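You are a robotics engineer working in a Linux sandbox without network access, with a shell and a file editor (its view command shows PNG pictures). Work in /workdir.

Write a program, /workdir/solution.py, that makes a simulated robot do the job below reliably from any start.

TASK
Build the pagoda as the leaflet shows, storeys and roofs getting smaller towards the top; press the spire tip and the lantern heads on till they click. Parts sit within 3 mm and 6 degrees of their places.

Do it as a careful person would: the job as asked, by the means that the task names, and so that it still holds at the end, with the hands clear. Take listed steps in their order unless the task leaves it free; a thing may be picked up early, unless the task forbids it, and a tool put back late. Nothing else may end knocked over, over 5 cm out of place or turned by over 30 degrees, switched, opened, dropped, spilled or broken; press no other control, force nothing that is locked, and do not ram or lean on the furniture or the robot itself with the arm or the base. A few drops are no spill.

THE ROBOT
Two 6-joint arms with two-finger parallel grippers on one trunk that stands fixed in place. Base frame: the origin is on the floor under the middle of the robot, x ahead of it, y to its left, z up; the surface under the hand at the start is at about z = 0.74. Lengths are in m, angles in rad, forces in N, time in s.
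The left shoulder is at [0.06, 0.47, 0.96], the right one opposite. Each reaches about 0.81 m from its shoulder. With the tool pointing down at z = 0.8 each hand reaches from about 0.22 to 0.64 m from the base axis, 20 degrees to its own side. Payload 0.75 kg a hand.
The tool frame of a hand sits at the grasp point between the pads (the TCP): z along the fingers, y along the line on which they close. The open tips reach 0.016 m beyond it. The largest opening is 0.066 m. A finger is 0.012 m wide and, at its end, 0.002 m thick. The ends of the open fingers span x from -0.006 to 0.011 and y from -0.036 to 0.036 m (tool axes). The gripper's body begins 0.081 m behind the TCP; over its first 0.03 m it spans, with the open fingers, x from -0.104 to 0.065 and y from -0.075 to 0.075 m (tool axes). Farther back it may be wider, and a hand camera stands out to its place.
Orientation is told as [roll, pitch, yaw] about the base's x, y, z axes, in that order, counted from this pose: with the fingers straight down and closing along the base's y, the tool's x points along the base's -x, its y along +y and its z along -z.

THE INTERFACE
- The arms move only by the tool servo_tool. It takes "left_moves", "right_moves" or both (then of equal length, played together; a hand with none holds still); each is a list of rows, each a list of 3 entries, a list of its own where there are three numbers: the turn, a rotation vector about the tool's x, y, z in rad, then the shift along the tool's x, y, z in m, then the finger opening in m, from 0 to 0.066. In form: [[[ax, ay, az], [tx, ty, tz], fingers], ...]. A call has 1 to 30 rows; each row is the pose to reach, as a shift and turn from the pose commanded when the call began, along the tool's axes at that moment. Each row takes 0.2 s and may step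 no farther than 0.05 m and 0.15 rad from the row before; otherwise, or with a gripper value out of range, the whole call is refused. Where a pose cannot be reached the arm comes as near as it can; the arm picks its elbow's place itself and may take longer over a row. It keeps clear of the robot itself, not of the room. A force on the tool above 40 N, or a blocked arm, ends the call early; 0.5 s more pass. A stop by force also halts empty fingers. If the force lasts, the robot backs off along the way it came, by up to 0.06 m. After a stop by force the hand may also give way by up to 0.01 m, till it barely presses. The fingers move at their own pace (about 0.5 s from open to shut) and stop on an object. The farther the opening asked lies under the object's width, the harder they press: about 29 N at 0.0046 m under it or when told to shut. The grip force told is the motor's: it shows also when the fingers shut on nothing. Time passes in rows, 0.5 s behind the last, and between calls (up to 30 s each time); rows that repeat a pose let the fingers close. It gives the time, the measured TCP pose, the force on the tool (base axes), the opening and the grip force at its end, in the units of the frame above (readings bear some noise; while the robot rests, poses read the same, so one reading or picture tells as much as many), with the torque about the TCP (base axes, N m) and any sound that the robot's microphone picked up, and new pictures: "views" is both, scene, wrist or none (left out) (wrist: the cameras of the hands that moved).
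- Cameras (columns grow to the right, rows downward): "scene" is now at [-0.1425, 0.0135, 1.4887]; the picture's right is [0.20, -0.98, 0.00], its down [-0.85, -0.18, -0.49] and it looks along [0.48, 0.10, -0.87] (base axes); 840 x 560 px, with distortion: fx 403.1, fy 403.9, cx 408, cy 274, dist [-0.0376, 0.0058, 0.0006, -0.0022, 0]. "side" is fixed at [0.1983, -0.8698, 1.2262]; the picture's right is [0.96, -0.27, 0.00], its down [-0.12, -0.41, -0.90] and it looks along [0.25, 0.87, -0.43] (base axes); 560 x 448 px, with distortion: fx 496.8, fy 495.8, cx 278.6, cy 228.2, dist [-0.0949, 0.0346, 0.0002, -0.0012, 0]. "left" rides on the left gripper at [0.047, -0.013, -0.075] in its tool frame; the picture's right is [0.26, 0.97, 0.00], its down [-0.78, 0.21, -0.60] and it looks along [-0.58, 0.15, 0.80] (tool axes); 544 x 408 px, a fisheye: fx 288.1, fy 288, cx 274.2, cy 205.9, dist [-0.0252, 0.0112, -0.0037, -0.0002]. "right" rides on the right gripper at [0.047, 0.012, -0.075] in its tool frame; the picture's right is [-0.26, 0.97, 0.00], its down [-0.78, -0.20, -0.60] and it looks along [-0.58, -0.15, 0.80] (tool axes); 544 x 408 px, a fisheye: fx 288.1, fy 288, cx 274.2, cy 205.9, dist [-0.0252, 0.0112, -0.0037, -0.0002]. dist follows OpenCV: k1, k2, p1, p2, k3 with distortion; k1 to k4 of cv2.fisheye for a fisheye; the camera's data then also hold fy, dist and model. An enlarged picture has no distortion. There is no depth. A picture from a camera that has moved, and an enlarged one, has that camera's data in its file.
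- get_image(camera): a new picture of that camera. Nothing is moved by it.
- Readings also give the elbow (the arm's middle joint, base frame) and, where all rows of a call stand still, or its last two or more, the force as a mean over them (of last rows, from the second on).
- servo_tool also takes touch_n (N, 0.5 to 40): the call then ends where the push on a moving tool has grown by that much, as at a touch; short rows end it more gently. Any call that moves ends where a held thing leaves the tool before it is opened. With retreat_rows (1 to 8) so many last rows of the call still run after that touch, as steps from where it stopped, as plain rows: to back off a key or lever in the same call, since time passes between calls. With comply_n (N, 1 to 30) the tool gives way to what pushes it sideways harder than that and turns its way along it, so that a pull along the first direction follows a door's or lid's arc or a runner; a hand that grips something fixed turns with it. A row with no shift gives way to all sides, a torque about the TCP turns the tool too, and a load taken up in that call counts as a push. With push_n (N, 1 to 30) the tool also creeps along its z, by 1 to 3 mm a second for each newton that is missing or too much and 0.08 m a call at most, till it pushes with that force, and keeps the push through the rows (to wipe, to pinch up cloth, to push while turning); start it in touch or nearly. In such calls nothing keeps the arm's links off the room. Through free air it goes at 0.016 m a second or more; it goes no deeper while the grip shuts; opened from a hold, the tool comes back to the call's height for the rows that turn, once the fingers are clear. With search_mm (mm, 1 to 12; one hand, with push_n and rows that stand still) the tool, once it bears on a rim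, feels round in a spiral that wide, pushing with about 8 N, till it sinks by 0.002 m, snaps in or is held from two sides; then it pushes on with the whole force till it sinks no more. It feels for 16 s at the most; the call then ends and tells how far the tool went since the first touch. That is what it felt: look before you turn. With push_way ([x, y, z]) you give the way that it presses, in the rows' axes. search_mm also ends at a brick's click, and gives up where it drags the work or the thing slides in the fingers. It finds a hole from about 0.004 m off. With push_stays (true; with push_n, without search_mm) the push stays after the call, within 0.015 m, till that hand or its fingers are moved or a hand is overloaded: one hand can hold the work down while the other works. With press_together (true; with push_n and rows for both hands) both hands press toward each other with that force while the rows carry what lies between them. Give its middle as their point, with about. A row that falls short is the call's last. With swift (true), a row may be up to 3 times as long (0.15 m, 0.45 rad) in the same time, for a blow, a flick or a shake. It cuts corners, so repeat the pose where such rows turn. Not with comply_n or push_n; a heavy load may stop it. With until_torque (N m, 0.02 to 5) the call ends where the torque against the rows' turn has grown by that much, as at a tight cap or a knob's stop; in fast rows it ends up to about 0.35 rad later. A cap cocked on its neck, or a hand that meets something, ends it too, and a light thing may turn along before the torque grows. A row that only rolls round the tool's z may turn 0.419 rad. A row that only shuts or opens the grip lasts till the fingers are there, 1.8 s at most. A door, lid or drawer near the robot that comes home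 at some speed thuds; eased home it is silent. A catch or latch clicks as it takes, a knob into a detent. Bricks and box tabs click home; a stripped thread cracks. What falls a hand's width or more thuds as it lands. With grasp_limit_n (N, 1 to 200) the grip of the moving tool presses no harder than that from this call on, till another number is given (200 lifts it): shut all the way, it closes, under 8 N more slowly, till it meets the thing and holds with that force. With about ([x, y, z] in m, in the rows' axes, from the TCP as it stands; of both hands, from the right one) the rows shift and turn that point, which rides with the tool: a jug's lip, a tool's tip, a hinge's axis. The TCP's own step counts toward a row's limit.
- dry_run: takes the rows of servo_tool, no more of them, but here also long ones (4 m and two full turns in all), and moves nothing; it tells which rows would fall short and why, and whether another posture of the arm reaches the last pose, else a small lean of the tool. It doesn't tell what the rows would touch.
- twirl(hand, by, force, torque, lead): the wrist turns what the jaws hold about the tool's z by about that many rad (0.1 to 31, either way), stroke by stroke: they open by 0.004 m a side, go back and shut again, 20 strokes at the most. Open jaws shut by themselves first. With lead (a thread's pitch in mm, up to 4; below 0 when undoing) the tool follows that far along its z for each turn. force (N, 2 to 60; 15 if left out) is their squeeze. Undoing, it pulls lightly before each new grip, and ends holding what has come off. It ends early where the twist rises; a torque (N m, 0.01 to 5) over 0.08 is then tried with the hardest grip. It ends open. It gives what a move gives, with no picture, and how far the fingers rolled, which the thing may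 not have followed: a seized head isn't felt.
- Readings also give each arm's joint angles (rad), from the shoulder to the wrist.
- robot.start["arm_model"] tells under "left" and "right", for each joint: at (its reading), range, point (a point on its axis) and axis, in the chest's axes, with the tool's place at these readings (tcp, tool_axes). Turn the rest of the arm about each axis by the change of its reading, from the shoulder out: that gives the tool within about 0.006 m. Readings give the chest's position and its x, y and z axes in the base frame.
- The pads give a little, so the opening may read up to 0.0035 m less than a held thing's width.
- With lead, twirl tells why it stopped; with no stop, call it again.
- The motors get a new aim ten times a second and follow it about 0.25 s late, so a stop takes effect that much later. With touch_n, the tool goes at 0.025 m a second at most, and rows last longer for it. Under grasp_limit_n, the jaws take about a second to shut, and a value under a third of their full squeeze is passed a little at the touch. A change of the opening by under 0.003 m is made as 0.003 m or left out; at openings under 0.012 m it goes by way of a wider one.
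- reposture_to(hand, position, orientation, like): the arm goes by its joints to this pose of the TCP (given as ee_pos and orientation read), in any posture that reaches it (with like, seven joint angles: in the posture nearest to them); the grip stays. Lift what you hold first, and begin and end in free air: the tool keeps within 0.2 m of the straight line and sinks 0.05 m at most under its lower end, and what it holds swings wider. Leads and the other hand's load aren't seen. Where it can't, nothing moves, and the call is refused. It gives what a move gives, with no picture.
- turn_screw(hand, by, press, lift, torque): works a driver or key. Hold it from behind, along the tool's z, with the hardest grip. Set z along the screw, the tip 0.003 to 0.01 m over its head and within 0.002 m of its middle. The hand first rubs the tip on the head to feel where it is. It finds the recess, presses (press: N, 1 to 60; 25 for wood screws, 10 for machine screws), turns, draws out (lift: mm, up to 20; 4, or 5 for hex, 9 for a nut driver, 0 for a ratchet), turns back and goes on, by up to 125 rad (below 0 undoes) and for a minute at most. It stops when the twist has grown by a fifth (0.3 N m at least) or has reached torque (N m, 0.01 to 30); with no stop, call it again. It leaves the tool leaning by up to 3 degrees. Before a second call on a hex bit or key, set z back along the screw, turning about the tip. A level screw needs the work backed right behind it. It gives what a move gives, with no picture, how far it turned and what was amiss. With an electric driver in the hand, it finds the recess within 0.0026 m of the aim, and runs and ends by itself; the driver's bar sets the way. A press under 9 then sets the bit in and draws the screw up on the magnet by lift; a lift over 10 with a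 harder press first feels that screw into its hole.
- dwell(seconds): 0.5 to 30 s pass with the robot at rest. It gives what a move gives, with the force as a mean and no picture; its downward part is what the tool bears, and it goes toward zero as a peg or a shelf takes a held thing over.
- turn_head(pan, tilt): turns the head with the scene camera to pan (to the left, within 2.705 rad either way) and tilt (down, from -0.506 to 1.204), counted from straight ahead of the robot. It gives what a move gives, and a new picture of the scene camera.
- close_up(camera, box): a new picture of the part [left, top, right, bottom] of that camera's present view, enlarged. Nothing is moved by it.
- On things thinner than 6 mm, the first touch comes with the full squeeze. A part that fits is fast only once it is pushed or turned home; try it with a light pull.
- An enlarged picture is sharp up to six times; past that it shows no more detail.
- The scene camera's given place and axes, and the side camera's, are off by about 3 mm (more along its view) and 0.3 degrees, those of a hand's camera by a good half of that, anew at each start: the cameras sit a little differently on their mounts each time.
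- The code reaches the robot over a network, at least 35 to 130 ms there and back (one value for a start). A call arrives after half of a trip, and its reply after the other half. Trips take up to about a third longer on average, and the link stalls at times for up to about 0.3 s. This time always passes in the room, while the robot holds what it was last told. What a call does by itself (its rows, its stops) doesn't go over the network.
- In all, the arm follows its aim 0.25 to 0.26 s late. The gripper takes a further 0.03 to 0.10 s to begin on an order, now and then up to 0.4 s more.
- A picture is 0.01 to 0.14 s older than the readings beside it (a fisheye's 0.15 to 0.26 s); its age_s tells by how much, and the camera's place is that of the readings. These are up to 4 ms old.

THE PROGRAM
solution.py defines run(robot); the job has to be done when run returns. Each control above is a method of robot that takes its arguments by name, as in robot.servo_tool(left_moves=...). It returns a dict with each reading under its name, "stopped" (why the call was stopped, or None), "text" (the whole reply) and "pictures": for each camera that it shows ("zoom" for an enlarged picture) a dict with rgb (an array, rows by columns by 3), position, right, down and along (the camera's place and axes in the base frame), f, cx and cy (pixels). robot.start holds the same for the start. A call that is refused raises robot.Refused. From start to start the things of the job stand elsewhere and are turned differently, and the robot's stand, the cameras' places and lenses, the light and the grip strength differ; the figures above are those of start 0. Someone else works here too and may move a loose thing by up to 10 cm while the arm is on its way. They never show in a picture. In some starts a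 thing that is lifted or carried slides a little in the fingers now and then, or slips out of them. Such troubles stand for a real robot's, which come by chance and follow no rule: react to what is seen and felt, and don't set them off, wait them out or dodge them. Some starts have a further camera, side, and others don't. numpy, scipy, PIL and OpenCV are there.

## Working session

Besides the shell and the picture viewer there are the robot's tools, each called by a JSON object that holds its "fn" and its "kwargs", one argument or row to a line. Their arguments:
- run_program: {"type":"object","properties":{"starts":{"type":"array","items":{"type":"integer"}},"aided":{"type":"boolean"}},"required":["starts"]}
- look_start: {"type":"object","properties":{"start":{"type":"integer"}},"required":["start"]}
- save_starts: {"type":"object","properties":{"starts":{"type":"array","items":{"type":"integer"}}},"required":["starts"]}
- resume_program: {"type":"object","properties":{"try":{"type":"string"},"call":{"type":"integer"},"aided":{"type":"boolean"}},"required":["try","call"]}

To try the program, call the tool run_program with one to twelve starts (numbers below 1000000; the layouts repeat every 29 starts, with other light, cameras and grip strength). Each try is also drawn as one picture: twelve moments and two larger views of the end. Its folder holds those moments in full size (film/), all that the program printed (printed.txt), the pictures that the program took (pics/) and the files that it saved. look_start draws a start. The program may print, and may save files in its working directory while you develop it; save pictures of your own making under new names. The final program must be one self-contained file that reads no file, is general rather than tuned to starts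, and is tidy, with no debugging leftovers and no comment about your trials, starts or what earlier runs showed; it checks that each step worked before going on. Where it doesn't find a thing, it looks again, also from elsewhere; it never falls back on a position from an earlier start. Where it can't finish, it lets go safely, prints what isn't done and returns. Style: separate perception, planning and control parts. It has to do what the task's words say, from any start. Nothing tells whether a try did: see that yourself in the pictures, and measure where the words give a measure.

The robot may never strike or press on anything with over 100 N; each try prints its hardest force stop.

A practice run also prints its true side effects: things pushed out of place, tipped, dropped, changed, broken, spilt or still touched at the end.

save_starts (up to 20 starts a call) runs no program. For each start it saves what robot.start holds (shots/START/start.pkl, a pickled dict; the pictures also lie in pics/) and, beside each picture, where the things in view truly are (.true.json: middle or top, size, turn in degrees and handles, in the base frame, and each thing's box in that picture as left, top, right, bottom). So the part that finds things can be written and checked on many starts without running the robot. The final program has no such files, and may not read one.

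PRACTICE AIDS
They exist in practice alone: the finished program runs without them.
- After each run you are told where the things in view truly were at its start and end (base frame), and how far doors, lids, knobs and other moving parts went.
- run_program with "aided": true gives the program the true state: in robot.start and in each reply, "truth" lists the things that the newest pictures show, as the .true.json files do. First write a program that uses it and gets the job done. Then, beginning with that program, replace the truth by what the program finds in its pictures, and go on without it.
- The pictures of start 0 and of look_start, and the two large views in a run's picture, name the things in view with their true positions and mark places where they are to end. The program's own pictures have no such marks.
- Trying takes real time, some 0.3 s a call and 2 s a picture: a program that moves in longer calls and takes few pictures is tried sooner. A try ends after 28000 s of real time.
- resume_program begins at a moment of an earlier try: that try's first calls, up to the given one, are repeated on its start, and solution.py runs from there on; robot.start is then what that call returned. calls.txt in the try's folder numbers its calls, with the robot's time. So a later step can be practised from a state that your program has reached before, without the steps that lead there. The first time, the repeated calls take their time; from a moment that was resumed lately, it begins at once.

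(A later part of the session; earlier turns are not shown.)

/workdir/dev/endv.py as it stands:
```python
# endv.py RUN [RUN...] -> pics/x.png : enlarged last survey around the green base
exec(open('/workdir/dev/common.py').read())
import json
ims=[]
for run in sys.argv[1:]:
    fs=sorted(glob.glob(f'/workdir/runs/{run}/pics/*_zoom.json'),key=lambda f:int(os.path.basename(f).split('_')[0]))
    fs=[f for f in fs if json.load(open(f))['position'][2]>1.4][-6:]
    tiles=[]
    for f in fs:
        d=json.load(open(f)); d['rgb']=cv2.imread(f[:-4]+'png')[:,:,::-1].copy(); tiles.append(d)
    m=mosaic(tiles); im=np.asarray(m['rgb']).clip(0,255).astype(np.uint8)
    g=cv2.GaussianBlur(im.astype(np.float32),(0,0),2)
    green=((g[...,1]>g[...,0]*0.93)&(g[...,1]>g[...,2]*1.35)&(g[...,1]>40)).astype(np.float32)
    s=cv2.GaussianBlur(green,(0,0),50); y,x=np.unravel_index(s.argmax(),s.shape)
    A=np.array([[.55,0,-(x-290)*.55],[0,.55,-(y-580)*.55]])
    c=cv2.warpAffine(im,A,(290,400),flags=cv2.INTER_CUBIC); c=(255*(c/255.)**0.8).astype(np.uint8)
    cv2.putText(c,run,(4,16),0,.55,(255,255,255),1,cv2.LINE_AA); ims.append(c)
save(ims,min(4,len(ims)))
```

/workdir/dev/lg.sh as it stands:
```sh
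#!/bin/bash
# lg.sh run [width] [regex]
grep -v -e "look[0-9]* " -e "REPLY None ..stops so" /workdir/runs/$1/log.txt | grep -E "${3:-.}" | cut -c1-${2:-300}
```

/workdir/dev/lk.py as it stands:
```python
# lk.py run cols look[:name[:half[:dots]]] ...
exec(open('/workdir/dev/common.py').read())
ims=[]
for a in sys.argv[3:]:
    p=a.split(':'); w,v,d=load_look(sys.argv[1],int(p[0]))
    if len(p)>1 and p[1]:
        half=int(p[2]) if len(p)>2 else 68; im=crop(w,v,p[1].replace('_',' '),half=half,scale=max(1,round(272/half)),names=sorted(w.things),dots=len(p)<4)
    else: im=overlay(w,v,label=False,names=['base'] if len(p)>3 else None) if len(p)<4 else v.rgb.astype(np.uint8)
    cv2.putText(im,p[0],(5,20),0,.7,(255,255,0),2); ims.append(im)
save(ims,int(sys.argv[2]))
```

```bash
cd /workdir; cat src/s1_models.py
```

```text
# ======================================================================================================
# Models of the kit and the robot (drawn in millimetres)
# ======================================================================================================

def rectangle(width, depth, z, y=0.0, x=0.0):
    return np.array([[x + a * width / 2, y + b * depth / 2, z] for a, b in ((-1, -1), (1, -1), (1, 1), (-1, 1))])


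class Shape:
    """A rigid thing: samples of its edges, cones that give outlines, and convex solids that fill it.

    Its details are a shape of faint edges, which only an enlarged picture from near by shows.
    """

    def __init__(self, details=None):
        self.points, self.tangents, self.corners = np.zeros((3, 0, 3))
        self.cones, self.solids, self.pieces, self.details = [], [], [], details

    def _add(self, points, tangents):
        self.points = np.vstack([self.points, points * MM])
        self.tangents = np.vstack([self.tangents, np.broadcast_to(tangents, points.shape)])

    def line(self, a, b, count=None):
        a, b = np.array(a, float), np.array(b, float)
        count = count or int(np.clip(1.3 * np.sqrt(norm(b - a)), 2, 24))
        share = 0.05 + 0.9 * (np.arange(count)[:, None] + 0.5) / count
        self._add(a + share * (b - a), (b - a) / norm(b - a))

    def loop(self, corners):
        for a, b in zip(corners, np.roll(corners, -1, 0)):
            self.line(a, b)

    def circle(self, radius, z, x=0.0, y=0.0):
        angle = np.linspace(0, 2 * np.pi, int(10 + 2 * radius), endpoint=False)
        cos, sin = np.cos(angle), np.sin(angle)
        self._add(np.c_[x + radius * cos, y + radius * sin, z + 0 * cos], np.c_[-sin, cos, 0 * cos])
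        return self

    def solid(self, *corners):
        corners = np.vstack(corners) * MM
        self.solids.append(np.unique(ConvexHull(corners).equations.round(7), axis=0))
        self.pieces.append(corners)
        self.corners = np.vstack(self.pieces)
        return self

    def block(self, low, high):
        self.loop(low)
        self.loop(high)
        for a, b in zip(low, high):
            self.line(a, b)
        return self.solid(low, high)

    def lathe(self, *profile, rims=None, x=0.0, y=0.0):
        """A turned body from (radius, height) pairs; rims lists the pairs that are sharp edges."""
        angle = np.arange(16) * np.pi / 8
        for index, (radius, z) in enumerate(profile):
            if rims is None or index in rims:
                self.circle(radius, z, x, y)
        for low, high in zip(profile, profile[1:]):
            self.cones.append(np.r_[low, high, x, y] * MM)
            self.solid(*[np.c_[x + 0.99 * r * np.cos(angle), y + 0.99 * r * np.sin(angle), z + 0 * angle]
                         for r, z in (low, high)])
        return self

    def peg(self, z, y=0.0):
        low, neck, top = (rectangle(w, w, z + h, y) for w, h in ((23.7, 0), (23.7, 7.5), (21.3, 10)))
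        self.block(low, neck).loop(top)
        return self.solid(neck, top)

    @property
    def centre(self):
        return (self.corners.min(0) + self.corners.max(0)) / 2

    @property
    def radius(self):
        return norm(self.corners - self.centre, axis=1).max()

    def outline(self, eye, detailed=False):
        """Edge samples and their directions, with the outlines of round faces as seen from the eye."""
        edges = [self, self.details] if detailed and self.details else [self]
        points, tangents = [each.points for each in edges], [each.tangents for each in edges]
        for r0, z0, r1, z1, x, y in self.cones:
            cosine = (r0 + (r1 - r0) / (z1 - z0) * (eye[2] - z0)) / (norm(eye[:2] - [x, y]) + 1e-9)
            count = int(2 + (z1 - z0) / 0.0025)
            share = (np.arange(count)[:, None] + 0.5) / count
            for sign in (-1, 1) if abs(cosine) < 1 else ():
                angle = np.arctan2(eye[1] - y, eye[0] - x) + sign * np.arccos(cosine)
                a, b = (np.array([x + r * np.cos(angle), y + r * np.sin(angle), z]) for r, z in ((r0, z0), (r1, z1)))
                points.append(a + share * (b - a))
                tangents.append(np.tile((b - a) / norm(b - a), (count, 1)))
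        return np.vstack(points), np.vstack(tangents)

    def hides(self, eye, points, grow=-0.1 * MM):
        """Which points lie behind this shape, seen from the eye."""
        hidden = np.zeros(len(points), bool)
        for planes in self.solids:
            near = planes[:, :3] @ eye + planes[:, 3] - grow
            far = points @ planes[:, :3].T + planes[:, 3] - grow
            crossing = near / (near - far + 1e-12)
            enter = np.where(near > 0, np.where(far > 0, 2, crossing), 0).max(1)
            leave = np.where((near <= 0) & (far > 0), crossing, 1).min(1)
            hidden |= enter < leave
        return hidden

    def distance(self, points):
        """A lower bound on the distance of points from this shape; below zero inside it."""
        return np.min([(points @ planes[:, :3].T + planes[:, 3]).max(-1) for planes in self.solids], 0)


def base_shape():
    shape = Shape().block(rectangle(166, 176, 4), rectangle(166, 176, 14))
    shape.solid(rectangle(170, 180, 0), rectangle(170, 180, 4)).loop(rectangle(170, 180, 4))
    shape.block(rectangle(84, 84, 14, 25), rectangle(84, 84, 30, 25)).peg(30, 25)
    shape.loop(rectangle(32.8, 24.8, 14, -30.5))
    for x in (-62, 62):
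        shape.circle(6.4, 14, x, -68)
    return shape


def stairs_shape():
    shape = Shape()
    shape.loop(rectangle(32, 24, 0))
    for sign in (-1, 1):
        top = np.array([[16, -12, 21], [16, 12, 31], [12, 12, 31], [12, -12, 21]]) * [sign, 1, 1]
        shape.solid(top, top * [1, 1, 0]).loop(top)
        for corner in top[:2]:
            shape.line(corner, corner * [1, 1, 0])
    for step in range(4):
        y, z = 6 * step - 12, 14 + 4 * step
        shape.line([-12, y, z], [12, y, z])
        shape.line([-12, y + 6, z], [12, y + 6, z])
        shape.solid(*[rectangle(24, 12 - y, height, (12 + y) / 2) for height in (0, z)])
    return shape


def storey_shape(width):
    shape = Shape().block(rectangle(width, width, 0), rectangle(width, width, 24))
    for z in (0, 24):
        shape.loop(rectangle(24.7, 24.7, z))
    for quarter in spin(2, np.arange(4) * np.pi / 2):
        for a, b in ((0.19, 0.43), (-0.19, -0.43)):
            window = [[x * width, -width / 2, z] for x, z in ((a, 3.3), (b, 3.3), (b, 19.3), (a, 19.3))]
            for corner, following in zip(window, np.roll(window, -1, 0)):
                shape.line(spot(quarter, corner), spot(quarter, following), 3)
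    return shape


def roof_shape(width, top):
    shape, along = Shape(), np.linspace(-1, 1, 11)
    eave = np.c_[along * width / 2, np.full(11, -width / 2), 12 + 4.2 * abs(along) ** 3]
    for edge in apply(spin(2, np.arange(4) * np.pi / 2), eave):
        for a, b in zip(edge, edge[1:]):
            shape.line(a, b, 2)
    shape.solid(rectangle(width - 1, width - 1, 8), rectangle(width - 1, width - 1, 11.5), rectangle(23, 23, 21.5))
    shape.solid(rectangle(23.7, 23.7, 0), rectangle(23.7, 23.7, 8))
    if top:
        shape.lathe((12, 22), (12, 38)).circle(4.3, 38)
        return shape
    return shape.peg(22)


def tray_shape(length, width, holders=()):
    shape = Shape().solid(rectangle(length, width, 0), rectangle(length, width, 6))
    for inset, z in ((0, 0), (0, 9.6), (7, 9.6), (7, 6)):
        shape.loop(rectangle(length - inset, width - inset, z))
    for sign in (-1, 1):
        shape.solid(*[rectangle(length, 3.5, z, y=sign * (width - 3.5) / 2) for z in (6, 9.6)])
        shape.solid(*[rectangle(3.5, width, z, x=sign * (length - 3.5) / 2) for z in (6, 9.6)])
    for x, y, radius, bore, top in holders:
        shape.lathe((radius, 6), (radius, top), x=x, y=y).circle(bore, top, x, y)
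    return shape


def leaflet_shape():
    shape = Shape()
    face = np.array([[x, y, z] for x, z, side in ((-74, 3, 1), (74, 260, -1)) for y in (-210 * side, 210 * side)])
    shape.loop(face)
    return shape.solid(face, face * [1, 1, 0])


def finger_point(sign, opening, x, z, outward=0.0):
    return [x, sign * (opening / MM / 2 - 0.16 + 0.096 * (16 - z) + outward), z]


def hand_shape(opening):
    """The gripper in the tool's axes. Only the fingers have edges: they calibrate the hand camera."""
    shape = Shape()
    for sign in (-1, 1):
        toe, heel, back, front, toe_out, heel_out, back_out, front_out, eye, eye_back, eye_front = (
            finger_point(sign, opening, *where) for where in (
                (9.1, 15.5), (-0.8, 15.5), (-24, -50), (20, -40), (9.1, 15.5, 1.6), (-0.8, 15.5, 1.6),
                (-24, -50, 22), (20, -40, 20.7), (2.55, -3.6), (-15.8, -55), (13.1, -42)))
        for a, b in ((toe, heel), (heel, back), (toe, front), (toe_out, front_out), (eye, eye_back),
                     (eye, eye_front)):
            shape.line(a, b)
        shape.solid(toe, heel, back, front, toe_out, heel_out, back_out, front_out)
        shape.solid(*[finger_point(sign, opening, x, z, outward) for outward in (0, 22) for x, z in (
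            (20, -41), (29, -50), (30, -58), (22, -82), (-18, -82), (-26, -55))])
    shape.solid(rectangle(60, 150, -82), rectangle(70, 150, -115))
    shape.solid(rectangle(50, 46, -83, x=-80), rectangle(90, 46, -150, x=-60))
    return shape.solid(rectangle(60, 50, -115), rectangle(60, 50, -220))


def hand_probes(opening):
    """Balls (x, y, z, radius) that cover the gripper, with a safety margin that grows away from the tips."""
    balls = []
    for sign, z in itertools.product((-1, 1), (15.5, 11, 6, 0, -8, -18, -30, -42, -55, -70)):
        rise = 15.5 - max(z, -50)
        for x in np.linspace(-0.8 - 0.355 * rise, 9.1 + 0.2 * rise + 7 * (z < -45), 3):
            balls += [finger_point(sign, opening, x, z, outward) + [0.05 * rise]
                      for outward in (0, min(1.6 + 0.35 * rise, 22))]
    balls += [[x, y, -98, 22] for x in (-17, 17) for y in (-60, -30, 0, 30, 60)]
    balls += [[53, y, -83, 19] for y in (-10, 10)] + [[-80, 0, -108, 36], [-55, 0, -128, 32]]
    balls += [[0, 0, z, 42] for z in (-135, -170, -205)]
    return np.array(balls) * MM


def grips(heights, depth, quarter=0, leans=range(-165, 181, 15)):
    """Tool poses on a part: all leans about the closing line, camera to either side, at several heights."""
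    return np.array([spin(2, quarter * np.pi / 2) @ shift(z=height * MM) @ spin(1, lean * DEG) @ TOOL_DOWN
                     @ shift(-3.6 * MM, 0, (depth - 15.5) * MM)
                     for height in heights for lean in leans])


def shallow_grips(heights, beyond):
    """Grips for a thin part that lies: at any slant, the fingertips' corners reach only so far beyond its axis."""
    return np.vstack([grips(heights, (beyond - 5 * abs(np.sin(slant * DEG))) / np.cos(slant * DEG),
                            leans=(slant - 90, slant + 90)) for slant in range(-60, 61, 15)])


def resting(shape, *attitudes):
    """Poses in which the shape lies on the plane z = 0, with its centre over the origin."""
    return [shift(*-spot(pose, shape.centre)[:2], -apply(pose, shape.corners)[:, 2].min()) @ pose
            for pose in attitudes]


@dataclass(eq=False)
class Kind:
    """A type of thing. Its first `usual` rests are those it is normally found in; it is pressed on at `knob`.

    It may be off level by about `wobble` degrees on the floor, and by `play` degrees in its seat.
    A `reversible` thing has the same shape at both ends; a `slender` one doesn't stand free.
    A fit with less support than `faintest` isn't believed, and none is tried at a tilt beyond `steepest`.
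    """
    shape: Shape
    colours: tuple
    folds: int = 1
    width: float = 0.0
    grips: np.ndarray = None
    attitudes: tuple = (np.eye(4),)
    usual: int = 1
    wobble: float = 0.2
    play: float = 0.4
    knob: float = 0.0
    reversible: bool = False
    slender: bool = False
    faintest: float = 0.4
    steepest: float = 180.0
    rests: list = field(init=False)
    turns: np.ndarray = field(init=False)

    def __post_init__(self):
        self.rests = resting(self.shape, *self.attitudes)
        self.turns = spin(2, np.arange(self.folds) * 2 * np.pi / self.folds)

    def headings(self, rest):
        """The turns about the upright, in even steps, that make a difference to a thing in this rest."""
        return spin(2, np.arange(ROUND // self.folds if abs(rest[2, 2]) > 0.99 else ROUND) * 2 * np.pi / ROUND)

    def tumbles(self, steepest):
        """Attitudes in even steps, up to a tilt, that make a difference to this thing."""
        return np.array([spin(2, way) @ spin(1, tilt) @ spin(2, turn - way)
                         for tilt in np.arange(0, min(steepest, 90 if self.reversible else 180) + 1, 18) * DEG
                         for way in np.linspace(0, 2 * np.pi, int(1.5 + 19 * np.sin(tilt)), endpoint=False)
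                         for turn in np.arange(0, 359 / self.folds, 22.5) * DEG])

    def about_middle(self, slide, turn):
        """Covariance of a thing that may be shifted, and turned about its middle, in any direction."""
        carry = adjoint(shift(*self.shape.centre))
        return carry @ spread(slide, slide, slide, turn, turn, turn) @ carry.T

    def looseness(self, rest, slide):
        """Covariance of a thing at rest whose place along the floor is known to so many millimetres."""
        carry = adjoint(invert(rest))
        return carry @ spread(slide, slide, 0.2 + 0.7 * self.wobble, self.wobble, self.wobble, 5) @ carry.T


ROUND = 24
HOLDERS = ((-115, -35, 12, 6.8, 15), (-115, 20, 12, 6.8, 15), (30, -90, 10, 4.9, 20))
UPRIGHT, LYING, UPSIDE_DOWN = spin(1, np.array([0, 90, 180]) * DEG)
KINDS = {
    "base": Kind(base_shape(), ("grass", "stone"), wobble=0.05),
    "leaflet": Kind(leaflet_shape(), ("paper",)),
    "roof tray": Kind(tray_shape(340, 270), ("tray",), 2),
    "parts tray": Kind(tray_shape(320, 260, HOLDERS), ("tray",)),
    "stairs": Kind(stairs_shape(), ("stone",), 1, 0.032,
                   np.vstack([grips((19, 21), 3.5, 1), grips((19, 21), 3.5, 3)]),
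                   tuple(spin(0, np.array([0, -90, 90, 157.4]) * DEG))),
    "post": Kind(Shape().lathe((6, 0), (6, 30)).lathe((3.5, 30), (3.5, 37.5), (2.5, 39), rims=(0, 2)),
                 ("stone",), ROUND, 0.012, np.vstack([grips((24,), 5), grips((23,), 2.5)]), (UPRIGHT, LYING),
                 play=2.2, faintest=0.28),
    "head": Kind(Shape().lathe((10.5, 0), (10.5, 11.5), rims=(0,)).circle(10.6, 4.6).circle(10.6, 8.6)
                 .circle(3.5, 0).circle(3.6, 0).lathe((12.45, 11.45), (12.45, 13), (3, 19), (2, 23)), ("stone", "gold"),
                 ROUND, 0.025, grips((8, 10, 12), 5), (UPRIGHT, spin(1, 80 * DEG), spin(1, 136 * DEG)), knob=19),
    "spire": Kind(Shape().lathe((2.8, 0), (4, 2), (4, 60), (2.8, 62), rims=(0, 3)), ("gold",), ROUND,
                  0.008, np.vstack([grips((28, 50), 6), shallow_grips((14, 36, 50), 2.6)]), (UPRIGHT, LYING),
                  wobble=1.5, play=1.4, reversible=True, slender=True),
    "ring": Kind(Shape().lathe((11.5, 0), (11.5, 12)).circle(4.45, 0).circle(4.45, 12).circle(11.7, 4.5)
                 .circle(11.7, 7.5), ("gold",), ROUND, 0.023, grips((6.3, 8, 9.5), 3.5), (UPRIGHT, LYING),
                 play=1.0, reversible=True),
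    "tip": Kind(Shape(Shape().circle(4, 19).circle(1, 24)).lathe((9, 0), (9, 13), (4, 19), (1, 24), rims=(0, 1))
                .circle(4, 0), ("gold",), ROUND, 0.018, grips((8, 10), 4), (LYING, UPRIGHT, spin(1, 126 * DEG)), 3,
                wobble=0.8, knob=19.5, faintest=0.36),
}
for level in range(5):
    KINDS[f"storey {level + 1}"] = Kind(storey_shape(56 - 5 * level), ("red",), 4, (56 - 5 * level) * MM,
                                        grips((13,), 6), (UPRIGHT, LYING, UPSIDE_DOWN), reversible=True)
    KINDS[f"roof {level + 1}"] = Kind(roof_shape(112 - 10 * level, level == 4), ("slate",), 4, 0.0237,
                                      grips((31.5,), 6) if level == 4 else grips((27.5, 29, 30.5), 3.5), wobble=2.5,
                                      steepest=54)
```

```bash
cd /workdir; dev/lg.sh 042_start226 200 'PRINT|INJECT|PICK|MOUNT|SEARCH|ENTER|RECONS|SURVEY|seat' | awk 'NR>22' | head -50
```

```text
[ 233   582] SURVEY missing [] 2s
[ 241   632] PRINT Trouble: no grip brings the roof 2 to its seat.
[ 251   652]   ENTER roof 2 scene [606 65 756] tilt 6 0.69
[ 251   652] SURVEY missing [] 4s
[ 251   652] PICK roof 2 left [600.  74. 778.] lean33 o48 q[-0.55  1.06  0.88 -0.42  0.72 -2.21] 
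[ 266   685] MOUNT roof 2 left [400.  61. 863.] lean30 o35 q[-1.05  0.59  1.47  0.6   0.93  1.68] 
[ 297   745] PRINT Trouble: the left hand has met something.
[ 308   770] SURVEY missing [] 1s
[ 314   818] PRINT Trouble: no grip brings the roof 2 to its seat.
[ 324   834] SURVEY missing [] 2s
[ 324   834] PICK roof 2 left [596.  78. 783.] lean37 o48 q[-0.52  1.05  0.92 -0.58  0.74 -2.08] 
[ 343   869] MOUNT roof 2 left [399.  61. 861.] lean30 o35 q[-1.05  0.59  1.47  0.59  0.93  1.69] 
[ 376   942]   seat roof 2 [1.1 1.4 3.4] tilt 1.4 truth err None
[ 379   952] PICK storey 3 right [ 328. -118.  765.] lean30 o57 q[ 1.11  0.81  1.44 -0.45  1.25 -0.74] 
[ 392   975] MOUNT storey 3 right [410.  54. 866.] lean30 o57 q[0.87 0.85 0.97 0.44 0.98 2.17] 
[ 414  1017]   seat storey 3 [-0.1 -0.8 -0.8] tilt 2.0 truth err None
[ 417  1027] PICK roof 3 left [668. 403. 784.] lean15 o35 q[-0.11  0.96  0.97 -0.01  0.95  0.  ] 
[ 434  1048] MOUNT roof 3 left [409.  60. 904.] lean15 o35 q[-0.8   0.56  1.31 -0.19  1.08  0.76] 
[ 451  1082]   seat roof 3 [-0.5 -1.4 -0.3] tilt 0.4 truth err None
[ 453  1090] PICK storey 4 right [ 645. -210.  759.] lean30 o52 q[ 0.47  0.98  1.09 -0.31  0.6  -2.57] 
[ 467  1109] MOUNT storey 4 right [410.  54. 904.] lean30 o52 q[0.87 0.81 0.91 0.41 1.07 2.22] 
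[ 490  1156]   seat storey 4 [-0.1 1.0 0.4] tilt 1.2 truth err None
[ 493  1165] PICK roof 4 left [336. 397. 785.] lean15 o35 q[-0.2   0.35  2.17 -0.11  0.88 -0.23] 
[ 506  1181] MOUNT roof 4 left [402.  61. 940.] lean15 o35 q[-0.96  0.56  1.18  0.23  1.28  2.05] 
[ 525  1218]   seat roof 4 [0.1 -0.7 -0.7] tilt 0.7 truth err None
[ 528  1226] PICK storey 5 right [ 566. -125.  765.] lean30 o47 q[ 0.72  0.95  1.14 -0.55  0.75 -1.99] 
[ 542  1249] MOUNT storey 5 right [410.  54. 941.] lean29 o47 q[0.87 0.8  0.81 0.38 1.18 2.28] 
[ 570  1298]   seat storey 5 [0.2 0.8 -0.9] tilt 2.1 truth err None
[ 573  1307] PICK roof 5 left [494. 425. 784.] lean15 o35 q[-0.13  0.71  1.47  0.05  1.22  0.17] 
[ 585  1321] MOUNT roof 5 left [404.  62. 978.] lean15 o35 q[-0.95  0.54  1.08  0.23  1.39  2.08] 
[ 604  1366]   seat roof 5 [0.5 0.1 -1.1] tilt 0.3 truth err None
[ 607  1376] PICK spire right [ 481. -287.  791.] lean45 o19 q[0.11 0.79 1.48 0.77 1.28 0.85] 
[ 620  1404] MOUNT spire right [ 411.   48. 1006.] lean45 o19 q[0.8  0.62 1.02 0.67 1.02 2.08] 
[ 642  1447]   seat spire [-0.6 -0.3 0.3] tilt 0.9 truth err None
[ 642  1458] PICK ring 1 right [ 418. -158.  767.] lean0 o34 q[ 0.72  0.7   1.54 -0.    0.91  0.44] 
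[ 669  1531] PICK ring 1 left [275. -35. 762.] lean15 o34 q[-1.09  0.85  1.28 -0.28  0.89  1.17] 
[ 682  1567] MOUNT ring 1 left [410.  61. 998.] lean15 o34 q[-0.88  0.46  1.15  0.05  1.27 -0.18] 
[ 713  1660]   seat ring 1 [-0.9 0.1 0.4] tilt 0.7 truth err None
[ 715  1687] PICK ring 2 right [ 468. -154.  767.] lean0 o34 q[ 0.66  0.82  1.3  -0.    1.03 -1.25] 
[ 744  1753] PICK ring 2 left [273. -34. 762.] lean15 o34 q[-1.09  0.84  1.29 -0.28  0.88  1.16] 
[ 757  1777] MOUNT ring 2 left [ 411.   62. 1010.] lean15 o34 q[-0.88  0.46  1.11  0.05  1.31 -0.18] 
[ 785  1837]   seat ring 2 [-0.4 -0.4 0.7] tilt 0.8 truth err None
[ 787  1849] PICK ring 3 right [ 368. -236.  761.] lean45 o34 q[0.28 0.61 2.06 1.17 0.88 0.62] 
[ 799  1866] MOUNT ring 3 right [ 408.   52. 1014.] lean44 o34 q[0.87 0.53 1.15 0.49 0.82 2.41] 
[ 818  1915]   seat ring 3 [-0.3 -2.3 0.6] tilt 1.6 truth err None
[ 818  1916] PICK tip right [ 418. -300.  765.] lean43 o29 q[ 0.1   0.64  1.94  0.97  0.95 -2.43] 
[ 830  1946] MOUNT tip right [ 400.   59. 1027.] lean45 o29 q[ 1.17  0.63  0.94 -0.63  1.08 -2.15] 
[ 866  2092]   seat tip [-0.7 -0.5 -0.2] tilt 0.5 truth err None
[ 877  2108] SURVEY missing [] 2s
[ 877  2108] PRINT The pagoda is built.
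```

```bash
cd /workdir; dev/lg.sh 042_start226 200 'PRINT|INJECT|PICK|MOUNT|SEARCH|ENTER|RECONS|SURVEY|seat' | head -24; grep -n "look[0-9]* " runs/042_start226/log.txt | awk -F'[][]' '{split($2,a," "); if (a[1]>195 && a[1]<380) print}' | cut -c1-150; OMP_NUM_THREADS=1 python dev/endv.py 042_start226 042_start220
```

```text
[  12   106] SURVEY missing [] 33s
[  12   107] PICK storey 1 right [ 548. -200.  765.] lean30 o66 q[ 0.68  0.92  1.19 -0.61  1.03 -1.41] 
[  26   150] MOUNT storey 1 right [407.  56. 790.] lean30 o66 q[0.88 0.96 1.02 0.5  0.83 2.08] 
[  51   195]   seat storey 1 [-0.5 -0.2 1.2] tilt 0.9 truth err None
[  54   204] PICK roof 1 left [576. 280. 788.] lean0 o35 q[-0.35  0.9   1.06 -0.    1.19  1.  ] 
[  69   227] MOUNT roof 1 left [411.  63. 827.] lean0 o35 q[-0.86  0.79  1.13 -0.    1.23 -0.94] 
[  88   263]   seat roof 1 [-0.4 -0.4 0.6] tilt 0.5 truth err None
[  90   270] PICK storey 2 right [466. -98. 765.] lean30 o62 q[ 0.88  0.78  1.5  -0.71  0.64 -1.73] 
[ 105   296] MOUNT storey 2 right [408.  54. 828.] lean30 o62 q[0.87 0.89 1.02 0.47 0.9  2.13] 
[ 124   339]   seat storey 2 [-0.8 -1.0 0.5] tilt 1.6 truth err None
[ 127   349] PICK roof 2 left [433. 256. 786.] lean0 o35 q[-0.52  0.54  1.76 -0.    0.84  0.67] 
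[ 141   377] INJECT drop roof 2 [406 60 860] off 1
[ 141   377] PRINT Trouble: injected drop.
[ 152   397]   ENTER roof 2 scene [603 76 755] tilt 6 0.68
[ 152   400]   ENTER tip scene [416 -296 755] tilt 89 0.75
[ 152   400] SURVEY missing [] 6s
[ 152   400] PICK roof 2 left [597.  84. 778.] lean34 o48 q[-0.54  1.02  0.96 -0.44  0.67 -2.19] 
[ 155   417]   ENTER roof 2 left [600 76 761] tilt 3 0.82
[ 155   417]   RECONSIDERED roof 2 left [600 76 761] tilt 6 -> 3 0.82
[ 155   417] PICK roof 2 left [595.  85. 784.] lean32 o48 q[-0.53  1.04  0.88 -0.44  0.79 -2.22] 
[ 166   436] MOUNT roof 2 left [400.  61. 862.] lean30 o35 q[-1.05  0.59  1.47  0.6   0.93  1.68] 
[ 222   548] PRINT Trouble: the left hand has met something.
[ 233   582] SURVEY missing [] 2s
[ 241   632] PRINT Trouble: no grip brings the roof 2 to its seat.
73:[ 201   514]   look28 left f288 1.6s x4: roof 2 0.65/90/1.6/s5, head 1 0.59/140/1.8/s1, ring 1 0.69/120/0.2/s0, ring 2 0.71/119/0.7/s2, parts tray 
76:[ 218   542]   look29 left f288 0.5s x1: roof 2 0.71/93/5.6/s9, head 1 0.67/138/1.1/s1, parts tray 0.66/175/1.3/s9, ring 2 0.72/119/0.3/s1, ring 1 
80:[ 233   582]   look30 scene f1518 0.7s x1: parts tray 0.88/470/0.6/s1, base 0.91/230/0.5/s1, roof tray 0.93/187/0.1/s0, roof 4 0.93/139/2.2/s1, sto
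85:[ 251   649]   look31 scene f1518 0.7s x1: parts tray 0.88/470/0.6/s1, roof tray 0.95/259/0.1/s0, base 0.91/230/0.5/s1, roof 5 0.90/168/1.0/s0, roo
86:[ 251   650]   look32 scene f1518 0.6s x1: parts tray 0.88/470/0.6/s1, roof tray 0.95/259/0.1/s0, base 0.91/230/0.5/s1, roof 5 0.90/168/1.0/s0, roo
90:[ 254   664]   look33 left f288 0.3s x1: roof 2 0.70/116/3.8/s3, base 0.75/40/0.3/s0, parts tray 0.77/39/0.4/s0, roof tray 0.77/21/0.6/s1  
91:[ 256   669]   look34 left f288 0.3s x1: roof 2 0.73/123/0.5/s4, base 0.71/40/0.3/s1, parts tray 0.79/41/0.2/s0, roof tray 0.76/25/0.1/s0  
92:[ 258   674]   look35 left f288 0.9s x4: roof 2 0.63/113/0.2/s1, base 0.71/36/0.1/s0, parts tray 0.78/33/0.1/s0, roof tray 0.65/12/0.2/s0  
96:[ 270   705]   look36 left f288 0.6s x1: roof 2 0.62/86/0.7/s4, storey 2 0.97/78/0.7/s0, storey 5 0.84/132/0.2/s0, storey 4 0.72/138/0.3/s0, roof 1
97:[ 272   712]   look37 left f288 0.5s x1: roof 2 0.72/87/2.9/s3, ring 1 0.70/119/0.6/s0, storey 5 0.76/132/0.6/s0, ring 2 0.73/120/0.3/s0, parts tra
100:[ 289   734]   look38 left f288 0.4s x1: roof 2 0.81/90/3.5/s2, ring 1 0.61/119/0.7/s3, ring 2 0.64/121/0.4/s2, storey 5 0.72/132/0.8/s8, parts tr
104:[ 308   770]   look39 scene f1515 0.6s x1: parts tray 0.88/470/0.5/s1, base 0.91/230/0.3/s0, roof tray 0.94/163/0.1/s0, roof 4 0.93/139/2.0/s1, st
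109:[ 324   834]   look40 scene f1515 0.6s x1: parts tray 0.89/470/0.5/s1, roof tray 0.96/259/0.1/s0, base 0.91/230/0.3/s0, roof 5 0.90/168/0.9/s0, ro
112:[ 327   844]   look41 left f288 0.4s x1: roof 2 0.72/112/3.4/s6, base 0.76/41/2.0/s3, parts tray 0.80/51/0.5/s1, roof tray 0.79/20/1.6/s3, roof 1 
113:[ 329   849]   look42 left f288 0.3s x1: roof 2 0.70/123/0.9/s5, base 0.77/45/0.3/s1, parts tray 0.75/50/0.1/s0, roof tray 0.82/22/0.4/s1  
114:[ 331   854]   look43 left f288 0.3s x1: roof 2 0.73/112/0.4/s2, base 0.75/39/0.2/s0, parts tray 0.79/54/0.1/s0, roof tray 0.78/22/0.3/s1, roof 1 
115:[ 333   858]   look44 left f288 0.2s x1: roof 2 0.68/111/0.6/s4, base 0.75/39/0.3/s1, parts tray 0.76/44/0.1/s0  
119:[ 347   889]   look45 left f288 0.6s x1: roof 2 0.64/93/0.8/s4, storey 2 0.95/77/0.3/s1, storey 5 0.85/132/0.9/s1, storey 4 0.75/138/0.1/s0, roof 
120:[ 349   897]   look46 left f288 0.5s x1: roof 2 0.74/90/1.8/s2, ring 1 0.70/119/0.7/s1, storey 5 0.74/132/0.6/s0, ring 2 0.72/121/0.4/s0, parts tr
123:[ 366   922]   look47 left f288 0.5s x1: roof 2 0.81/90/2.5/s2, ring 1 0.71/117/0.4/s3, ring 2 0.73/121/0.4/s2, storey 5 0.74/132/0.7/s2, parts tr
127:[ 376   942]   look48 left f288 2.0s x4: roof 2 0.89/110/0.8/s1, head 1 NO, base 0.87/57/0.0/s0, ring 1 0.71/119/0.6/s2, ring 2 0.74/120/0.3/s0, s
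```

View /workdir/pics/x.png

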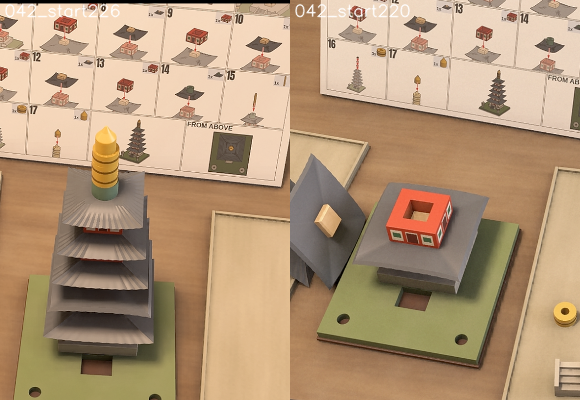

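```bash
cd /workdir; cat dev/common.py; OMP_NUM_THREADS=1 python dev/lk.py 042_start226 3 40:roof_2:100:n 40:roof_2:100 40:roof_3:100:n 41:roof_2:136:n 41:roof_2:136 48:roof_2:136:n
```

```text
import pickle,sys,time,glob,os
for f in sorted(glob.glob('/workdir/src/s[0-9]_*.py')): exec(compile(open(f).read(),f,'exec'))
np.set_printoptions(precision=3,suppress=True,linewidth=180)
def readpose(r,h):
    M=shift(*r[h+'_ee_pos']); M[:3,:3]=Rotation.from_euler('xyz',r[h+'_orientation']).as_matrix(); return M@TOOL_DOWN
def parked_world(s):
    st=pickle.load(open(f'/workdir/shots/{s%29}/start.pkl','rb'))
    w=World({h:(readpose(st,h),given_pose(st['pictures'][h])) for h in SIDES}); w.scores={}
    for h,sg in (('left',1),('right',-1)):
        w.read_arm(h,inverse(h,shift(.1,.78*sg,1.1)@spin(2,1.45*sg)@TOOL_DOWN),.066)
    return w
def overlay(w,view,names=None,scale=1,label=True,gamma=1):
    im=cv2.resize((255*(view.rgb.clip(0,255)/255)**gamma).astype(np.uint8),None,fx=scale,fy=scale,interpolation=cv2.INTER_CUBIC)
    for n in (names or sorted(w.things)):
        sh=kind_of(n).shape; M=w.belief.relative(view.camera,n)[0]
        o=Outline(view,sh,M,w.screens(view,spot(M,sh.centre),sh.radius,[n]))
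        for p in (o.pixels+.5)*scale-.5: cv2.circle(im,tuple(int(x*16) for x in p),14,(0,255,255),-1,cv2.LINE_AA,4)
        if label and len(o): cv2.putText(im,n,tuple(int(x*scale) for x in o.pixels.min(0)),0,.5,(255,255,255),1,cv2.LINE_AA)
    return im
def load_survey(s):
    d=pickle.load(open(f'../runs/010_start{s}/survey.pkl','rb')); w=parked_world(s)
    w.belief.__dict__,w.things=pickle.load(open(f'w{s}.pkl','rb'))
    return d,w,View('scene',mosaic(d['tiles']))
def crop(w,v,name=None,point=None,half=50,scale=4,names=None,dots=True):
    p=v.pixels(spot(w.belief.relative(v.camera,name)[0],kind_of(name).shape.centre) if point is None else spot(invert(w.pose(v.camera)),np.array(point)))
    x,y=(p-half).astype(int); A=np.array([[scale,0,-scale*x+(scale-1)/2],[0,scale,-scale*y+(scale-1)/2]],float)
    im=cv2.warpAffine(v.rgb.clip(0,255).astype(np.uint8),A,(2*half*scale,)*2,flags=cv2.INTER_CUBIC)
    for n in (names or ([name] if name else sorted(w.things))) if dots else ():
        sh=kind_of(n).shape; M=w.belief.relative(v.camera,n)[0]
        o=Outline(v,sh,M,w.screens(v,spot(M,sh.centre),sh.radius,[n]))
        for q in o.pixels@A[:,:2]+A[:,2]: cv2.circle(im,tuple(int(x*16) for x in q),20,(0,255,255),-1,cv2.LINE_AA,4)
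    return im
def save(ims,cols,name='x'):
    h=max(i.shape[0] for i in ims); wd=max(i.shape[1] for i in ims)
    ims=[np.pad(i,((0,h-i.shape[0]),(0,wd-i.shape[1]),(0,0))) for i in ims]; ims+=[ims[0]*0]*(-len(ims)%cols)
    cv2.imwrite(f'/workdir/pics/{name}.png',np.vstack([np.hstack(ims[i:i+cols]) for i in range(0,len(ims),cols)])[:,:,::-1])
TN={'pagoda base':'base','stone stairs':'stairs','spire':'spire','spire ring':'ring'}
for i,o in enumerate('first second third fourth fifth'.split()): TN[o+' storey']=f'storey {i+1}'; TN[o+' roof']=f'roof {i+1}'
def errors(w,truth):
    out={}
    for t in truth:
        n=TN.get(t['name'])
        if n is None: continue
        c=[m for m in w.things if m==n or (n=='ring' and m.startswith('ring'))]
        if not c: continue
        e=[(spot(w.pose(m),kind_of(m).shape.centre)-t['centre'])*1e3 for m in c]; k=int(np.argmin(norm(e,axis=1))); M=w.pose(c[k]); f=kind_of(c[k]).folds
        out[c[k]]=np.r_[e[k],0 if f==ROUND else (np.degrees(np.arctan2(M[1,0],M[0,0]))-t['yaw']+180/f)%(360/f)-180/f]
    return out
def load_look(run,k,when='post'):
    d=pickle.load(open(f'/workdir/runs/{run}/look{k}.pkl','rb'))
    w=parked_world(0); w.belief.__dict__,w.things,w.table,op,w.last_seen_from=d[when]; w.seated=d.get('seated',set())
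    for h in SIDES: w.opening[h]=op[h]; w.hands[h]=hand_shape(op[h])
    v=View.__new__(View); v.__dict__=d['view']; v.rgb=cv2.imdecode(v.rgb,1).astype(np.float32); v.image=cv2.GaussianBlur(np.sqrt(v.rgb+10),(0,0),.7)
    v.glare=(cv2.GaussianBlur(v.rgb.min(2),(0,0),2)>240).astype(np.uint8)
    return w,v,d
```

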